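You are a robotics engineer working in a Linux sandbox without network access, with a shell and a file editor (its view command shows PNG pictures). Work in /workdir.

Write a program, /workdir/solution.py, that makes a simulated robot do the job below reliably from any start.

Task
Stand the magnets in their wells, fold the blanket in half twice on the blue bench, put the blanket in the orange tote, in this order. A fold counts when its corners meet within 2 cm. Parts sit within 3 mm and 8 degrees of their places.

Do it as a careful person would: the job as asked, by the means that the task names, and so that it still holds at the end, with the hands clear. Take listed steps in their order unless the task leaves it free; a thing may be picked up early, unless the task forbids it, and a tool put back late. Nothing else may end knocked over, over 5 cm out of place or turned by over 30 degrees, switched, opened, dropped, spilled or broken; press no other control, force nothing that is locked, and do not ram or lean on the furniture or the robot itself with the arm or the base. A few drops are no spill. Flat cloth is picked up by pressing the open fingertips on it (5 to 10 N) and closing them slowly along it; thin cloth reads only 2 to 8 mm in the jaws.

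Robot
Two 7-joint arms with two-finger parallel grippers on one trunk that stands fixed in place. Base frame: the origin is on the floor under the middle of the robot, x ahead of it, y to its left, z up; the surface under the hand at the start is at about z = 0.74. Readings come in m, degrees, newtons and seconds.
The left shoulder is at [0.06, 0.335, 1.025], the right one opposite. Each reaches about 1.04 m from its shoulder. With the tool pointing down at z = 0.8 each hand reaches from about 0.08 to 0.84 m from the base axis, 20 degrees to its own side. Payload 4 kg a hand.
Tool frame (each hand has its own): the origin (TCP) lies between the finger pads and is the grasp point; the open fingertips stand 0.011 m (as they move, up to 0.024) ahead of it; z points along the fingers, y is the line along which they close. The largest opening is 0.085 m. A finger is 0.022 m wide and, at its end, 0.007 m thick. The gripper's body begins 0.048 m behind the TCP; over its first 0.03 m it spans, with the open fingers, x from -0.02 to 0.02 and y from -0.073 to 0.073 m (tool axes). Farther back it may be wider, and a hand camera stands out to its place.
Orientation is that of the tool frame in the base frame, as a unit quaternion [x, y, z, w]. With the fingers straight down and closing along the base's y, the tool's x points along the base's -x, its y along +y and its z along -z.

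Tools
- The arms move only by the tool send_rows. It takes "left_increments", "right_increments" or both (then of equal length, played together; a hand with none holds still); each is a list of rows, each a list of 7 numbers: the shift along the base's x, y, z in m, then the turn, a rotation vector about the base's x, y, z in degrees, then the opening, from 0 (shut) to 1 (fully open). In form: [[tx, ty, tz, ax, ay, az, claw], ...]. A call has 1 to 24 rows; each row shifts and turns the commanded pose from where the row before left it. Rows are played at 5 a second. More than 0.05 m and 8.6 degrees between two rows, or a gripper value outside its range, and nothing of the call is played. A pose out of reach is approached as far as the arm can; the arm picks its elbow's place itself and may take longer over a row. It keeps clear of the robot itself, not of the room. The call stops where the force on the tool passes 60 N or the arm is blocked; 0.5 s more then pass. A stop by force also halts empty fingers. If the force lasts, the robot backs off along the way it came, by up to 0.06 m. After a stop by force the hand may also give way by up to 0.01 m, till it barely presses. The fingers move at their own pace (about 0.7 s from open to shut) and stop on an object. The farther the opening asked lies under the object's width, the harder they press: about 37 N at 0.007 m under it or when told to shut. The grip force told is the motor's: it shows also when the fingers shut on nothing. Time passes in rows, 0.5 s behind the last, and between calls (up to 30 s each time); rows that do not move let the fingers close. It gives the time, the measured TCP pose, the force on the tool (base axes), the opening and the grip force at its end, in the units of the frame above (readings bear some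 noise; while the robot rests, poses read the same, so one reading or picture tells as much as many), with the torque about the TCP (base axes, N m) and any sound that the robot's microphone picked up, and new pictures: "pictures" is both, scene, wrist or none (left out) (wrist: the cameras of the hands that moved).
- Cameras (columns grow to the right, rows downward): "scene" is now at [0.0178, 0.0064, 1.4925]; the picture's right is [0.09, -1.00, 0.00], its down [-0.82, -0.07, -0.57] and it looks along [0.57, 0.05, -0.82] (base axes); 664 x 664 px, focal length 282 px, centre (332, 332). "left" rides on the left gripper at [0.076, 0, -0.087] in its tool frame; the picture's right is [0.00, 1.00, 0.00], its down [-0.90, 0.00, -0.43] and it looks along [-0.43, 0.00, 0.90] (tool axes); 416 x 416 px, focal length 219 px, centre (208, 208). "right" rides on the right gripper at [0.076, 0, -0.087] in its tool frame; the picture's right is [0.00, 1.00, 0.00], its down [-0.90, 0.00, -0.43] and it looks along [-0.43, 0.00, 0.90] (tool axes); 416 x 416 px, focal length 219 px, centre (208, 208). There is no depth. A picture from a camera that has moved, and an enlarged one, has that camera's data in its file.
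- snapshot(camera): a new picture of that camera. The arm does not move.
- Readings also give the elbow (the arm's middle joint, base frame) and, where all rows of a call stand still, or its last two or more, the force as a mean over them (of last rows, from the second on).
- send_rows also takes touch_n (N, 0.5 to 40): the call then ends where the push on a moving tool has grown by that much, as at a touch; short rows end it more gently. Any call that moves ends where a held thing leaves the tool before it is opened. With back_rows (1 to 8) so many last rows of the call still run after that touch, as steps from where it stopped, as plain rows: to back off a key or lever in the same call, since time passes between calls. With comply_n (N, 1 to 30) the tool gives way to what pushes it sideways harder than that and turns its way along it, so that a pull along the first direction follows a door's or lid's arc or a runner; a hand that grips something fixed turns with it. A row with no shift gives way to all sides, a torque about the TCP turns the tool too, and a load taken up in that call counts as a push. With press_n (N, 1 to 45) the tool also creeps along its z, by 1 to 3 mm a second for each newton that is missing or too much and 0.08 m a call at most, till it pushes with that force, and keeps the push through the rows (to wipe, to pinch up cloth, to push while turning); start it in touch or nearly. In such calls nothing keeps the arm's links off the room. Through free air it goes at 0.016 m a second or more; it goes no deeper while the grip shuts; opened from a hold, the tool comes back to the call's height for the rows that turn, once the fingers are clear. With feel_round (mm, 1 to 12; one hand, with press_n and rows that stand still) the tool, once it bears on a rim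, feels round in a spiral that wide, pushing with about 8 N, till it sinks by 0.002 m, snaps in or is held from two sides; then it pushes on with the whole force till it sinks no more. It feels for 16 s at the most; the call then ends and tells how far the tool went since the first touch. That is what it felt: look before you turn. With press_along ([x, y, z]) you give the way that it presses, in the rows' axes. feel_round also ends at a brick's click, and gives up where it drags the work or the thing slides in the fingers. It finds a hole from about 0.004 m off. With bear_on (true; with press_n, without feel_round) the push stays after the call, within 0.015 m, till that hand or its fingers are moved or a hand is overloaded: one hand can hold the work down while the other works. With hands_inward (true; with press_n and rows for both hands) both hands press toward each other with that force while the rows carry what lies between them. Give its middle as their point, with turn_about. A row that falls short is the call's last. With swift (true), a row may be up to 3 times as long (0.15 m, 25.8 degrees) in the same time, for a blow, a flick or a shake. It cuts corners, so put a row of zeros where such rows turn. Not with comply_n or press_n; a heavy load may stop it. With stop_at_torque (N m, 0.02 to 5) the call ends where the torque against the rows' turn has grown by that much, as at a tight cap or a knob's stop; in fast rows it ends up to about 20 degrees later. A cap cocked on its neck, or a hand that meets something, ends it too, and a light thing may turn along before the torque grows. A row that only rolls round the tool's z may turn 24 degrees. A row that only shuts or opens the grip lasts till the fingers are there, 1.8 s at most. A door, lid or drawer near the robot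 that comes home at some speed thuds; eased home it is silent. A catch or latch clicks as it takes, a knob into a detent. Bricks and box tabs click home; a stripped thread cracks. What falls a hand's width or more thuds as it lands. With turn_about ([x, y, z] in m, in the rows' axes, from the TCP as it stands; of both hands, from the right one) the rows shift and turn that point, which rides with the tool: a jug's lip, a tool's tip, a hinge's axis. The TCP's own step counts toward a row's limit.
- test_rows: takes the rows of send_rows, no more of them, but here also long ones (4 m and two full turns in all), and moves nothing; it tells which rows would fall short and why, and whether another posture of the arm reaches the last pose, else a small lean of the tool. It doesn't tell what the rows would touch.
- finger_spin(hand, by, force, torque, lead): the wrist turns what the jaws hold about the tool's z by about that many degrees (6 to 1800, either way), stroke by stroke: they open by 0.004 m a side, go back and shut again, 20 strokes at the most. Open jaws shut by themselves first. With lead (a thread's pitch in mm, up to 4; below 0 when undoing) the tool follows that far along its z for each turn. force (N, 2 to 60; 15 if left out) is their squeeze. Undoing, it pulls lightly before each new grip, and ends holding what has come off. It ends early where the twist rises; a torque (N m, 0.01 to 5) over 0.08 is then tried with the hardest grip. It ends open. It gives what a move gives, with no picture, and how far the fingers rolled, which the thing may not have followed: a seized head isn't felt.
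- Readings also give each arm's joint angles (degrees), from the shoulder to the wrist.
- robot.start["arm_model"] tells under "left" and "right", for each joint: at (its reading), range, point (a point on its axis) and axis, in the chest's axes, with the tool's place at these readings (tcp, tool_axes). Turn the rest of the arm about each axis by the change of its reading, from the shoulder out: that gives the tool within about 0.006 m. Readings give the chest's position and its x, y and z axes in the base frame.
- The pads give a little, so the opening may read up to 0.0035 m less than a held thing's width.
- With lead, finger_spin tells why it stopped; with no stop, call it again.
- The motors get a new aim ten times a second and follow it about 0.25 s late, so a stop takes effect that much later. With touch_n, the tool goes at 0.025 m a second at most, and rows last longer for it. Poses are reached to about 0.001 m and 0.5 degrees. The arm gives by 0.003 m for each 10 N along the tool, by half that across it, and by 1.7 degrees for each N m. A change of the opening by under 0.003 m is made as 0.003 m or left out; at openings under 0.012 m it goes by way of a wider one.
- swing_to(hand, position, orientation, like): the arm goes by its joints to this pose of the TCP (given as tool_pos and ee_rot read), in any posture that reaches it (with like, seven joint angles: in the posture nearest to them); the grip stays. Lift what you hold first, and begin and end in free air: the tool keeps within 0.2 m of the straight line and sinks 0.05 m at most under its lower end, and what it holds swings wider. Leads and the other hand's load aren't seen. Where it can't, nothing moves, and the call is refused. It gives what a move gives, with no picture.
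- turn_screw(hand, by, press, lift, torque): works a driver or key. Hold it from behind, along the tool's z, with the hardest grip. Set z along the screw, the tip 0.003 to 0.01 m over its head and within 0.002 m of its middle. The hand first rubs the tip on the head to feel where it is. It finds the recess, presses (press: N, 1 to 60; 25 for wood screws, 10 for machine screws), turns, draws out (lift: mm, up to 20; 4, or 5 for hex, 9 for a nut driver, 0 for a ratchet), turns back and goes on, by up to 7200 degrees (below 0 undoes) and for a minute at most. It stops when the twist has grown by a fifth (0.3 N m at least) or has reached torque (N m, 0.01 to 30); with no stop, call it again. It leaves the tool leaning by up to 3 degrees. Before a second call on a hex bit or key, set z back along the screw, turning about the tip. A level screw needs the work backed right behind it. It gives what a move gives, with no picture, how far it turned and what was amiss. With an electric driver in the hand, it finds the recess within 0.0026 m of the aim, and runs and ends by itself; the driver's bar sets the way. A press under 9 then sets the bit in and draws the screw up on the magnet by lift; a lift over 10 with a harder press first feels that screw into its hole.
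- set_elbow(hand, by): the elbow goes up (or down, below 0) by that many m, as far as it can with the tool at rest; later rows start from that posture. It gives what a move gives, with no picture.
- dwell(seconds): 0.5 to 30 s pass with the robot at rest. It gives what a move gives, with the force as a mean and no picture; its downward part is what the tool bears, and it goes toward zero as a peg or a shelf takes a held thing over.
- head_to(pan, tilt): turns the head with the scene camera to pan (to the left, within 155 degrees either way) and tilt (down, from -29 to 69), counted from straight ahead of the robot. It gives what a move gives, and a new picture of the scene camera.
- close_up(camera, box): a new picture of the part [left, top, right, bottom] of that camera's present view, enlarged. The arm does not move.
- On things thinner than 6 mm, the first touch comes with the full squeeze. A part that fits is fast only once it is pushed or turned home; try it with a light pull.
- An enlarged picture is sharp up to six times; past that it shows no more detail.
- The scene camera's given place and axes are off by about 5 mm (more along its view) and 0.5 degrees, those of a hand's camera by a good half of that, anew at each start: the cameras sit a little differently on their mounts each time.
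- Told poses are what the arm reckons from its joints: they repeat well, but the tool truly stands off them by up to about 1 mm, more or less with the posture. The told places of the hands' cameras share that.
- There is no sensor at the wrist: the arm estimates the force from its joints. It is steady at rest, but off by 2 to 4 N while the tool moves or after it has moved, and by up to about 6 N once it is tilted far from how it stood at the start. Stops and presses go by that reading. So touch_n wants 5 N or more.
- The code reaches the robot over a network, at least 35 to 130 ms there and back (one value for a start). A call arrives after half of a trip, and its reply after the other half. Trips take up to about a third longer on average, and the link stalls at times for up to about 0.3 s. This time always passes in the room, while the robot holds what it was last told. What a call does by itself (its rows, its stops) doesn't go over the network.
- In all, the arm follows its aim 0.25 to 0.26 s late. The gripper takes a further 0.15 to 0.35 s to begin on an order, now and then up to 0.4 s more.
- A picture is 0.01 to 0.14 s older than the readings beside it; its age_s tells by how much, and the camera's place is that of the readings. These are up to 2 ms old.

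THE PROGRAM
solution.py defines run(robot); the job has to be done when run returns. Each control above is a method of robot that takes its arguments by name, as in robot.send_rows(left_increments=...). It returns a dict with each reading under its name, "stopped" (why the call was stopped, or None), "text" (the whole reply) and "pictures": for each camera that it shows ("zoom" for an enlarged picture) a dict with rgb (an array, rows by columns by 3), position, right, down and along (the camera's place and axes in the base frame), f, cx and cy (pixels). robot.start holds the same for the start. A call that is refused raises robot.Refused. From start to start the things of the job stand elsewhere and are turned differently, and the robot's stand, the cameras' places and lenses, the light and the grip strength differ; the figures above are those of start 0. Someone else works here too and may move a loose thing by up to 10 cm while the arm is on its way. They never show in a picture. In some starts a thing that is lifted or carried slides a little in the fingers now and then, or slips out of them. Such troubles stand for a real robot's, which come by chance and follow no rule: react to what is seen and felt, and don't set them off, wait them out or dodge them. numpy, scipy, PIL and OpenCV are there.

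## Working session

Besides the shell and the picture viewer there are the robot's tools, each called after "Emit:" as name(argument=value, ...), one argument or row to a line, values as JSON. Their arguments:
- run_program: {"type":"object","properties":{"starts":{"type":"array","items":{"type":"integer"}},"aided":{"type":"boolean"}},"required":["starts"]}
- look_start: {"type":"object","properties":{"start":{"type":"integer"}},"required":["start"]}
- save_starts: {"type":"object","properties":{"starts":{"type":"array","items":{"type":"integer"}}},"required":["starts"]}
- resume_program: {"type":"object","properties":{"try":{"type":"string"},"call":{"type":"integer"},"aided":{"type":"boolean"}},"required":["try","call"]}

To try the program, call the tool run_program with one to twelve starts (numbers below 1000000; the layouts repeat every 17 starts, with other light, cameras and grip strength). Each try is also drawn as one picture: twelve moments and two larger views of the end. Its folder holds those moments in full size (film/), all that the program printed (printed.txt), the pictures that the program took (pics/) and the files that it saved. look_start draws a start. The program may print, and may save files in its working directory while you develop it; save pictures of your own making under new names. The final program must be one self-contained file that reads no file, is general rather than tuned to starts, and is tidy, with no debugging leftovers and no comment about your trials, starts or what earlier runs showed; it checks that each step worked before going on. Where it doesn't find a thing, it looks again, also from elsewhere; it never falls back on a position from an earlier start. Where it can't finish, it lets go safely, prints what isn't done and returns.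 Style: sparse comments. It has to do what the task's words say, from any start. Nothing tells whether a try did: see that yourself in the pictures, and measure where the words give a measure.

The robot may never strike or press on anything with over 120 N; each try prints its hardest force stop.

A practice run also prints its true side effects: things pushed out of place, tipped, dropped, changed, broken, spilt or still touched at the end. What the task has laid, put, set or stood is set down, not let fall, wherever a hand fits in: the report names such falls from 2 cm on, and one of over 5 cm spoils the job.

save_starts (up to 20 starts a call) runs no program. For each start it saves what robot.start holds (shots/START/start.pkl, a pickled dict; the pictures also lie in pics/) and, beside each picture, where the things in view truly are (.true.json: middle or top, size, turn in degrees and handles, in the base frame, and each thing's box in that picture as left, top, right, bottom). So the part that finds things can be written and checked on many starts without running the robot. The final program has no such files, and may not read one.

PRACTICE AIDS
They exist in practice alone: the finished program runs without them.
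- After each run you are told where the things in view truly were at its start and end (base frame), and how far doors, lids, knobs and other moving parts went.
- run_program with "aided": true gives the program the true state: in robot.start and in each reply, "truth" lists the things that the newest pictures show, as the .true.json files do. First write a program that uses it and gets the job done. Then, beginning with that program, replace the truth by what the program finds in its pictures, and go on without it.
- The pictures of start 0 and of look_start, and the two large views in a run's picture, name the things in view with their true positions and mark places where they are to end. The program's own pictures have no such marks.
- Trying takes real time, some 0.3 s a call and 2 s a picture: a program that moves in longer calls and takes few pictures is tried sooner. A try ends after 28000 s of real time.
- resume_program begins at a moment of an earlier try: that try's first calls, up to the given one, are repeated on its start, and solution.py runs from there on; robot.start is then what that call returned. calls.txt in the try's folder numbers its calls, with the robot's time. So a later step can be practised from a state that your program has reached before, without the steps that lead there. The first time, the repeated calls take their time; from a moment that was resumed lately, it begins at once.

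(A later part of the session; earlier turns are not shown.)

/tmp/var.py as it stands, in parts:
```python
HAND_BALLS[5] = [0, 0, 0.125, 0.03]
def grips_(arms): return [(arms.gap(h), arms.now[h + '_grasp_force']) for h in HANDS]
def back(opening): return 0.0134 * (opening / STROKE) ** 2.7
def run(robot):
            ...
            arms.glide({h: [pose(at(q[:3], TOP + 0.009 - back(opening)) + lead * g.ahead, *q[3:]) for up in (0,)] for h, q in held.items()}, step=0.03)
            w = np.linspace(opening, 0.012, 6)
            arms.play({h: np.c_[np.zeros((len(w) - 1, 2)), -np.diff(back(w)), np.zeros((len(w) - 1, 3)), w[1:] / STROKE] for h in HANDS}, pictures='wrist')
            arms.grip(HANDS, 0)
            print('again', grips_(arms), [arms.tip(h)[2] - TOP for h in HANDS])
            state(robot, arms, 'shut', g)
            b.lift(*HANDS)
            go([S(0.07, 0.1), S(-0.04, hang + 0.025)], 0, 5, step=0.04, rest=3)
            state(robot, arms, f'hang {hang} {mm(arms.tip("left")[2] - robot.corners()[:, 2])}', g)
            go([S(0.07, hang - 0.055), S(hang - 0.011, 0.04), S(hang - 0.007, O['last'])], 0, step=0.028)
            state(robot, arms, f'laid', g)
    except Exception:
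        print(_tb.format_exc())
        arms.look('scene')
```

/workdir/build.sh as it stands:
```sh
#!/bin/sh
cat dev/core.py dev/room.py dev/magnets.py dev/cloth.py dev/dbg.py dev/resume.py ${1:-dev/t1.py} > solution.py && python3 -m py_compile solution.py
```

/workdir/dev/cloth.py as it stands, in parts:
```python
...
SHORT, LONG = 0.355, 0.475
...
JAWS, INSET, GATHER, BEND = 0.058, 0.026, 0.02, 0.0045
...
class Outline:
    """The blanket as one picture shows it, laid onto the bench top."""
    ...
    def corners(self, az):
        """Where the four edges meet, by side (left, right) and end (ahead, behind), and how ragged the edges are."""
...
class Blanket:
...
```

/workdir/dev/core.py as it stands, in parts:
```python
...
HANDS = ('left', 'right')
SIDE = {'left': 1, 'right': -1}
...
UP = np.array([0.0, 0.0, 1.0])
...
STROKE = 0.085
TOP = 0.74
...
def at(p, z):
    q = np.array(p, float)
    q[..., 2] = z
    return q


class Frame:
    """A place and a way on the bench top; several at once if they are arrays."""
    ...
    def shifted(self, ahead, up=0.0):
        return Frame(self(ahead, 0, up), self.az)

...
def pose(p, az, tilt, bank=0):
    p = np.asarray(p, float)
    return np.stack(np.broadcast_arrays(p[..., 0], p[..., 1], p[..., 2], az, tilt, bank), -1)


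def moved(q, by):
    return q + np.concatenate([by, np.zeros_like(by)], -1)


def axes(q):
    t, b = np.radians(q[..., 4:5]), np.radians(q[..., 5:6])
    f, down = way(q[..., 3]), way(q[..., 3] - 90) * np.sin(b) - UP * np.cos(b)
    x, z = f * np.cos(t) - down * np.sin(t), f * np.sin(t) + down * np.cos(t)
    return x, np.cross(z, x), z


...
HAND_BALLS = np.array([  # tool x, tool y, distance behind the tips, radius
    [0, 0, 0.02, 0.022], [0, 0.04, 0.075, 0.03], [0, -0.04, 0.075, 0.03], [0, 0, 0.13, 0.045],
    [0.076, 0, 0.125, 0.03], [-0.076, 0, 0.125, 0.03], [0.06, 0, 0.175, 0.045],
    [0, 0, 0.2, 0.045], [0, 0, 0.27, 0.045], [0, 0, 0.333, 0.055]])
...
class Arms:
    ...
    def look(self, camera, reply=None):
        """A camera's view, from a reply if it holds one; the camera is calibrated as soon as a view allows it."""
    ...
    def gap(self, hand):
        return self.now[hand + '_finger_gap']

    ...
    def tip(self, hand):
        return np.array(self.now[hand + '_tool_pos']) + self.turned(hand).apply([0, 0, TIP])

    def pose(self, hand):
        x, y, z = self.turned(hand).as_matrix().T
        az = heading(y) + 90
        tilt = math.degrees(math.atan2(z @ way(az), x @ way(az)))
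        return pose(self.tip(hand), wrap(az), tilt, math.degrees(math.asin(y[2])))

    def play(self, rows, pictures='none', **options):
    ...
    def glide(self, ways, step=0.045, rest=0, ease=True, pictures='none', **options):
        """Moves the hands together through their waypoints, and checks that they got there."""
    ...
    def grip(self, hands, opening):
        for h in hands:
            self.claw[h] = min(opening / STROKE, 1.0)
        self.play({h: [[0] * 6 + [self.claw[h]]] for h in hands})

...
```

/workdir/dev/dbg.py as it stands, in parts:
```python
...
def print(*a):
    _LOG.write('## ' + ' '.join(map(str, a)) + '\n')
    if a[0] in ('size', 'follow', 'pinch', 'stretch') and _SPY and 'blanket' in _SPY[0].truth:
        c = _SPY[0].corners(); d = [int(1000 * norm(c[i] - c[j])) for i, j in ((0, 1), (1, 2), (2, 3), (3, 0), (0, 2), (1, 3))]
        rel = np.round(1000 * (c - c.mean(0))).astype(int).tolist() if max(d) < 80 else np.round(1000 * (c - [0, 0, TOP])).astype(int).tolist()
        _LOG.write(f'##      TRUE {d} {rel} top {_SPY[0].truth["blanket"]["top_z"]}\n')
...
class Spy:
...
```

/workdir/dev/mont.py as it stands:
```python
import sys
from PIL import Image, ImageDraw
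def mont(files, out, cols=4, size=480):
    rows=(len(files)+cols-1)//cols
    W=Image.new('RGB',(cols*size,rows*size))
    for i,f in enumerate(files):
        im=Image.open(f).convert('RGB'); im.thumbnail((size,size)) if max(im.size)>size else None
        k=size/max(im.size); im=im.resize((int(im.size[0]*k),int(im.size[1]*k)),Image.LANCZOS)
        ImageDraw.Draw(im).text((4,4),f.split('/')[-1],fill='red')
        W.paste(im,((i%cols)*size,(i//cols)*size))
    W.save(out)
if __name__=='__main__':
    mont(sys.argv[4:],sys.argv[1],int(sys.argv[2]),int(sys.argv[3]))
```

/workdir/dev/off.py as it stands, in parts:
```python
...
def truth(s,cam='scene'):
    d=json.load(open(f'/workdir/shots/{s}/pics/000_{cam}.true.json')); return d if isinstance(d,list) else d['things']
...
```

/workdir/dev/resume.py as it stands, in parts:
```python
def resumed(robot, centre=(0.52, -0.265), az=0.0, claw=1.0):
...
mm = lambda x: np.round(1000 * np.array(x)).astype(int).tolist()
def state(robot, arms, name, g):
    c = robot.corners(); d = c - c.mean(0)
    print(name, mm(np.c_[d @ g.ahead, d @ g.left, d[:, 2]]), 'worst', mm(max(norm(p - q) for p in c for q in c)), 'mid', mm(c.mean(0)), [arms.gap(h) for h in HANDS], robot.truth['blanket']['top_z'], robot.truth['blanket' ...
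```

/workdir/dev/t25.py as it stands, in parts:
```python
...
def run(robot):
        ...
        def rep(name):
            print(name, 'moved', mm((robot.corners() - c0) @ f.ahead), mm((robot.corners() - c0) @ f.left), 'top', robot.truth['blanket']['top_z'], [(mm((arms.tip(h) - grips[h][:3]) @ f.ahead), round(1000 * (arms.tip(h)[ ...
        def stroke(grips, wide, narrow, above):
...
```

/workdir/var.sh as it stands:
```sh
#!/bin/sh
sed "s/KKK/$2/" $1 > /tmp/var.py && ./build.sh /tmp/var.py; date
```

```bash
cd /workdir; grep '^##' runs/058_start1/log.txt | cut -c1-260; python3 dev/mont.py v/m.png 4 400 $(ls runs/058_start1/pics/*_left.png | tail -4) $(ls runs/058_start1/pics/*_right.png | tail -4)
```

```text
## {'cycles': ((0.06, 0.0), (0.06, 0.0)), 'last': 0.014}
## open [[8, -8, -2], [-3, 13, 3], [-5, 0, 1], [-1, -4, -2]] worst 24 mid [332, 160, 743] [0.0605, 0.0605] 0.789 0.24
## free [[9, -8, -2], [-3, 13, 3], [-4, 0, 1], [-1, -4, -2]] worst 25 mid [332, 161, 743] [0.0605, 0.0605] 0.772 0.25
## again [(0.0, 22.5), (0.0044, 8.8)] [0.009801631903717745, 0.010100047999520023]
## shut [[9, -13, -2], [-3, 18, 3], [-5, 3, 1], [-2, -8, -2]] worst 33 mid [348, 188, 743] [0.0, 0.0044] 0.767 0.24
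## hang 0.1225 [146, 142, 143, 146] [[15, -6, -2], [-18, 13, 2], [-3, 0, 1], [5, -8, -2]] worst 38 mid [398, 173, 743] [0.0, 0.0044] 0.902 0.13
## laid [[10, -15, -5], [-7, 23, 6], [-3, 2, 4], [1, -11, -4]] worst 43 mid [404, 190, 746] [0.0, 0.0044] 0.794 0.18
## open [[10, -14, -2], [-9, 23, 2], [-3, 1, 1], [1, -11, -2]] worst 42 mid [401, 191, 743] [0.0605, 0.0598] 0.796 0.19
## free [[10, -14, -2], [-9, 23, 2], [-3, 2, 1], [1, -10, -2]] worst 42 mid [401, 191, 743] [0.0605, 0.0598] 0.795 0.19
## again [(0.0, 24.9), (0.0037, 31.3)] [0.009600623991264046, 0.010500431992224168]
## shut [[8, -17, -4], [-5, 31, 5], [-4, 1, 1], [0, -13, -4]] worst 51 mid [410, 190, 744] [0.0, 0.0037] 0.785 0.2
## hang 0.1225 [147, 144, 144, 147] [[17, -10, -2], [-21, 21, 1], [-2, -1, 1], [7, -11, -2]] worst 49 mid [418, 185, 742] [0.0, 0.0037] 0.913 0.11
## laid [[8, -20, -3], [-4, 35, 6], [-4, 0, 1], [-1, -14, -3]] worst 57 mid [430, 198, 744] [0.0, 0.0037] 0.792 0.17
```

View /workdir/v/m.png

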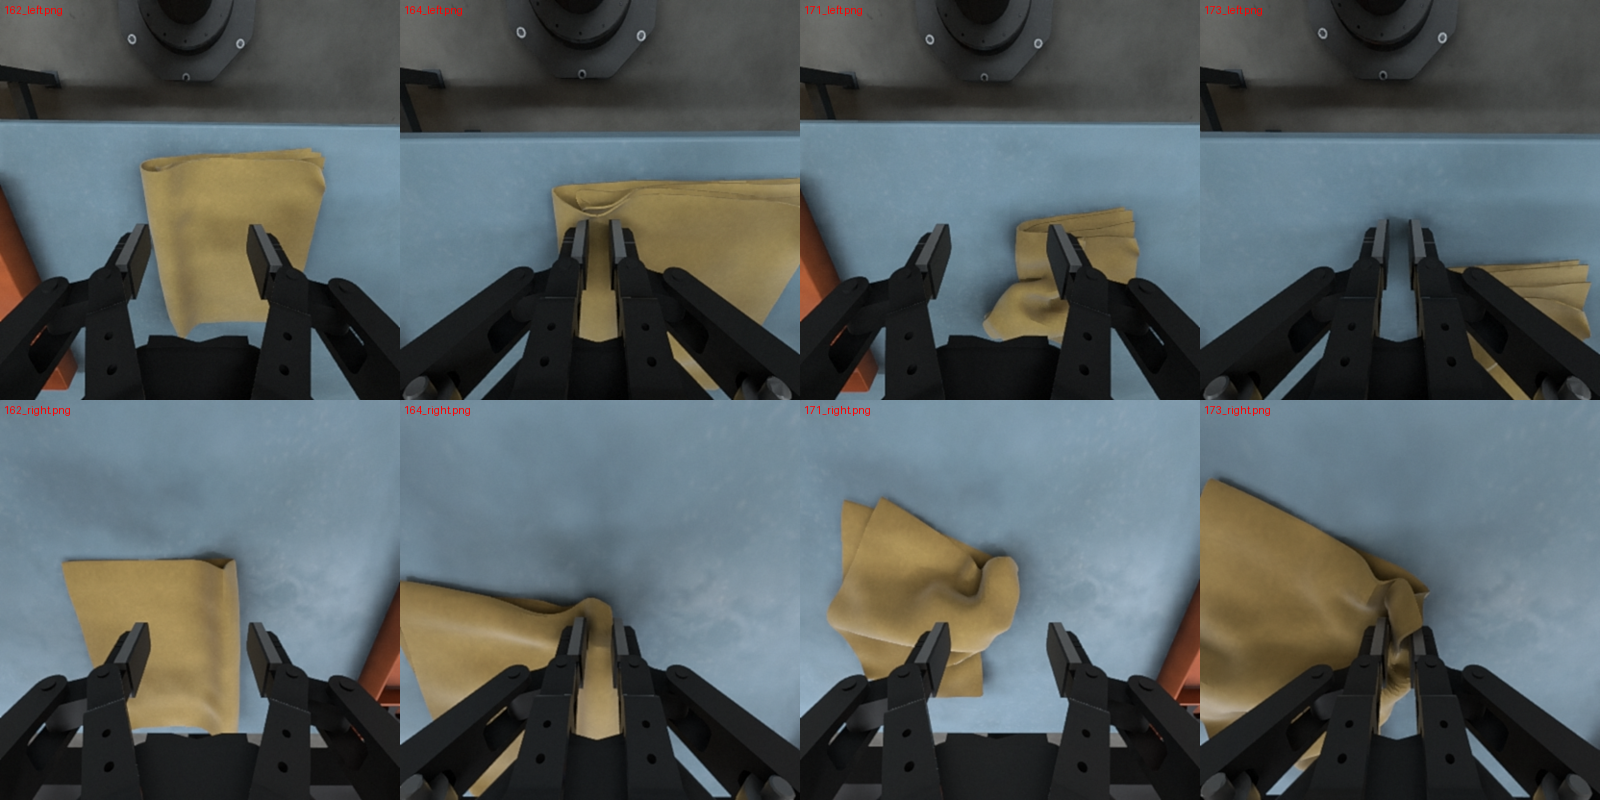

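```bash
cd /workdir && cat > dev/t27.py <<'EOF'


HAND_BALLS[5] = [0, 0, 0.125, 0.03]
def grips_(arms): return [(arms.gap(h), arms.now[h + '_grasp_force']) for h in HANDS]
def back(opening): return 0.0134 * (opening / STROKE) ** 2.7

def run(robot):
    robot = Spy(robot)
    try:
        O = dict(cycles=((0.045, 0.0),), last=0.014, drop=0.002)
        O.update(KKK); print(O)
        arms, bench = resumed(robot, claw=1.0)
        b = Blanket(arms, bench, 0.0275)
        f, width = Frame(np.array([0.4535, 0.0545, TOP]), 89.8), 0.235
        g = Frame(f.origin, -90.0)
        az = {'left': 179.8, 'right': -0.2}
        def poses(s, bank=0, tilt=0):
            return {h: pose(s(0, SIDE[h] * (width / 2 - INSET)), az[h], (tilt if h == 'right' else -tilt), bank * -SIDE[h]) for h in HANDS}
        def go(stations, bank, tilt=0, **k):
            arms.glide({h: [poses(s, bank, tilt)[h] for s in stations] for h in HANDS}, **k)
        packet = f.shifted(0.02)
        S = lambda a, up: packet.shifted(-(a - SHORT / 4), up)
        reply = robot.start
        for i, (depth, final) in enumerate(O['cycles']):
            hang = SHORT / 2 - depth - 0.003
            opening = depth + 0.006
            grips = {}
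            for h in HANDS:
                outline = Outline(arms.look(h, reply), bench, f.origin, 0.3, TOP + 0.005)
                edge = outline.edge(Frame(at(arms.tip(h), TOP), g.az), (-0.02, 0.02), 0.05)[0]
                grips[h] = pose(edge(opening / 2 - depth), az[h], 0, SIDE[h] * np.degrees(O['drop'] / (opening + 0.007)))
                print('edge', h, edge.origin, edge.az, axes(grips[h])[2])
                arms.claw[h] = opening / STROKE
            c0 = robot.corners()
            def rep(name):
                print(name, 'moved', mm((robot.corners() - c0) @ g.ahead), mm((robot.corners() - c0) @ g.left), 'top', robot.truth['blanket']['top_z'], [(mm((arms.tip(h) - grips[h][:3]) @ g.ahead), round(1000 * (arms.tip(h)[2] - TOP), 1), arms.gap(h), arms.now[h + '_grasp_force'], arms.now[h + '_ft_force'][2]) for h in HANDS])
            arms.glide({h: [moved(q, up * UP) for up in (0.05, 0.01 - back(opening))] for h, q in grips.items()}, rest=1)
            arms.play({h: [[0] * 6 + [opening / STROKE]] * 4 for h in HANDS}, press_n=8, press_along=[0, 0, -1], pictures='wrist')
            rep('pressed')
            w = np.linspace(opening, 0.016, round((opening - 0.016) / 0.006) + 1)
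            arms.play({h: np.c_[np.outer(np.diff(w) / 2, g.ahead) + np.outer(-0.6 * np.diff(back(w)), UP), np.zeros((len(w) - 1, 3)), w[1:] / STROKE] for h in HANDS}, press_n=8, press_along=[0, 0, -1], pictures='wrist')
            rep('pushed')
            arms.grip(HANDS, final)
            rep('shut')
            arms.play({h: [[0, 0, 0.012, 0, 0, 0, arms.claw[h]]] * 2 for h in HANDS}, pictures='wrist')
            go([S(0.07, 0.1), S(-0.04, hang + 0.025)], 0, 5, step=0.04, rest=3)
            state(robot, arms, f'hang {hang} {mm(arms.tip("left")[2] - robot.corners()[:, 2])}', g)
            go([S(0.07, hang - 0.055), S(hang - 0.011, 0.04), S(hang - 0.007, O['last'])], 0, step=0.028)
            state(robot, arms, f'laid', g)
            held = {h: arms.pose(h) for h in HANDS}
            arms.grip(HANDS, 0.035)
            reply = arms.glide({h: [moved(q, 0.01 * g.ahead), moved(q, 0.03 * g.ahead + 0.03 * UP), moved(q, 0.03 * g.ahead + 0.08 * UP)] for h, q in held.items()}, step=0.02, pictures='wrist')
            state(robot, arms, 'free', g)
    except Exception:
        print(_tb.format_exc())
        arms.look('scene')
EOF
./var.sh dev/t27.py "{}"
```

```text
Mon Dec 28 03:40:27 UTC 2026
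```

Emit:
resume_program(
  try="057_start1",
  call=125,
  aided=true,
)

```text
start 1: the program ran to its end; ended at 399 s after 9 calls; force stops 0; side effects: none; picture: runs/059_start1/film.png
truly, at the start (base frame, m): magnet middle [0.575, -0.422, 0.757], turned 58.0 degrees; magnet middle [0.352, -0.42, 0.757], turned 84.0 degrees; magnet middle [0.464, -0.437, 0.757], turned -59.0 degrees; magnet middle [0.646, -0.451, 0.757], turned -143.0 degrees; magnet middle [0.78, -0.303, 0.757], turned -150.0 degrees; blanket middle [0.621, 0.149, 0.76], its own corners [[0.463, 0.176, 0.741], [0.582, 0.106, 0.741], [0.682, 0.225, 0.746], [0.626, 0.102, 0.741]], 23% lying open; blue bench top [0.625, 0.234, 0.74], turned 90.0 degrees; orange tote top [0.548, -0.265, 0.744], turned -90.0 degrees; spool washer middle [0.56, -0.585, 0.745], turned -90.0 degrees; small wire spool middle [0.45, -0.628, 0.769], turned -90.0 degrees; tote middle [0.52, -0.265, 0.756], turned -90.0 degrees; brake disc middle [0.56, -0.66, 0.745], turned -90.0 degrees; brake spring middle [0.61, -0.725, 0.75], turned -90.0 degrees; wing nut middle [0.61, -0.795, 0.75], turned -90.0 degrees
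truly, at the end (base frame, m): magnet middle [0.575, -0.422, 0.757], turned 58.0 degrees; magnet middle [0.352, -0.42, 0.757], turned 84.0 degrees; magnet middle [0.464, -0.437, 0.757], turned -59.0 degrees; magnet middle [0.646, -0.451, 0.757], turned -143.0 degrees; magnet middle [0.78, -0.303, 0.757], turned -150.0 degrees; blanket middle [0.454, 0.088, 0.745], its own corners [[0.345, 0.172, 0.741], [0.362, 0.178, 0.746], [0.348, 0.18, 0.743], [0.349, 0.178, 0.741]], 25% lying open; blue bench top [0.625, 0.234, 0.74], turned 90.0 degrees; orange tote top [0.548, -0.265, 0.744], turned -90.0 degrees; tote middle [0.52, -0.265, 0.756], turned -90.0 degrees
```

```bash
cd /workdir; grep '^##' runs/059_start1/log.txt | cut -c1-260; python3 dev/mont.py v/m.png 4 400 $(ls runs/059_start1/pics/*_left.png | tail -4) $(ls runs/059_start1/pics/*_right.png | tail -4)
```

```text
## {'cycles': ((0.045, 0.0),), 'last': 0.014, 'drop': 0.002}
## edge left [ 0.3619 -0.0015  0.74  ] -88.78319478431952 [ 0.0001  0.0345 -0.9994]
## edge right [0.5449 0.0121 0.74  ] -83.52367871963077 [ 0.0001  0.0345 -0.9994]
## pressed moved [0, 0, 0, 0] [0, 0, 0, 0] top 0.77 [(0, 0.3, 0.0517, 0.4, 4.3), (0, -0.8, 0.0513, 0.4, 3.3)]
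## pushed moved [0, -1, 0, -1] [2, 2, 2, 2] top 0.777 [(-16, 3.8, 0.015, 1.8, 10.0), (-18, 2.6, 0.0139, 0.7, 9.2)]
## shut moved [-2, -2, -2, -2] [3, 3, 3, 3] top 0.777 [(-15, 4.1, 0.0048, 30.5, 8.9), (-18, 2.8, 0.0075, 26.8, 9.8)]
## hang 0.1295 [145, 136, 144, 145] [[2, -6, -3], [-4, 11, 6], [-1, -1, -2], [2, -2, -3]] worst 20 mid [354, 206, 752] [0.0048, 0.0075] 0.929 0.05
## laid [[5, -7, -2], [-1, 10, 3], [-3, -3, 0], [-1, -2, -2]] worst 19 mid [352, 176, 743] [0.0048, 0.0075] 0.788 0.21
## free [[5, -6, -2], [-1, 11, 3], [-3, -3, 0], [-1, -2, -2]] worst 19 mid [351, 177, 743] [0.0347, 0.0357] 0.771 0.25
```

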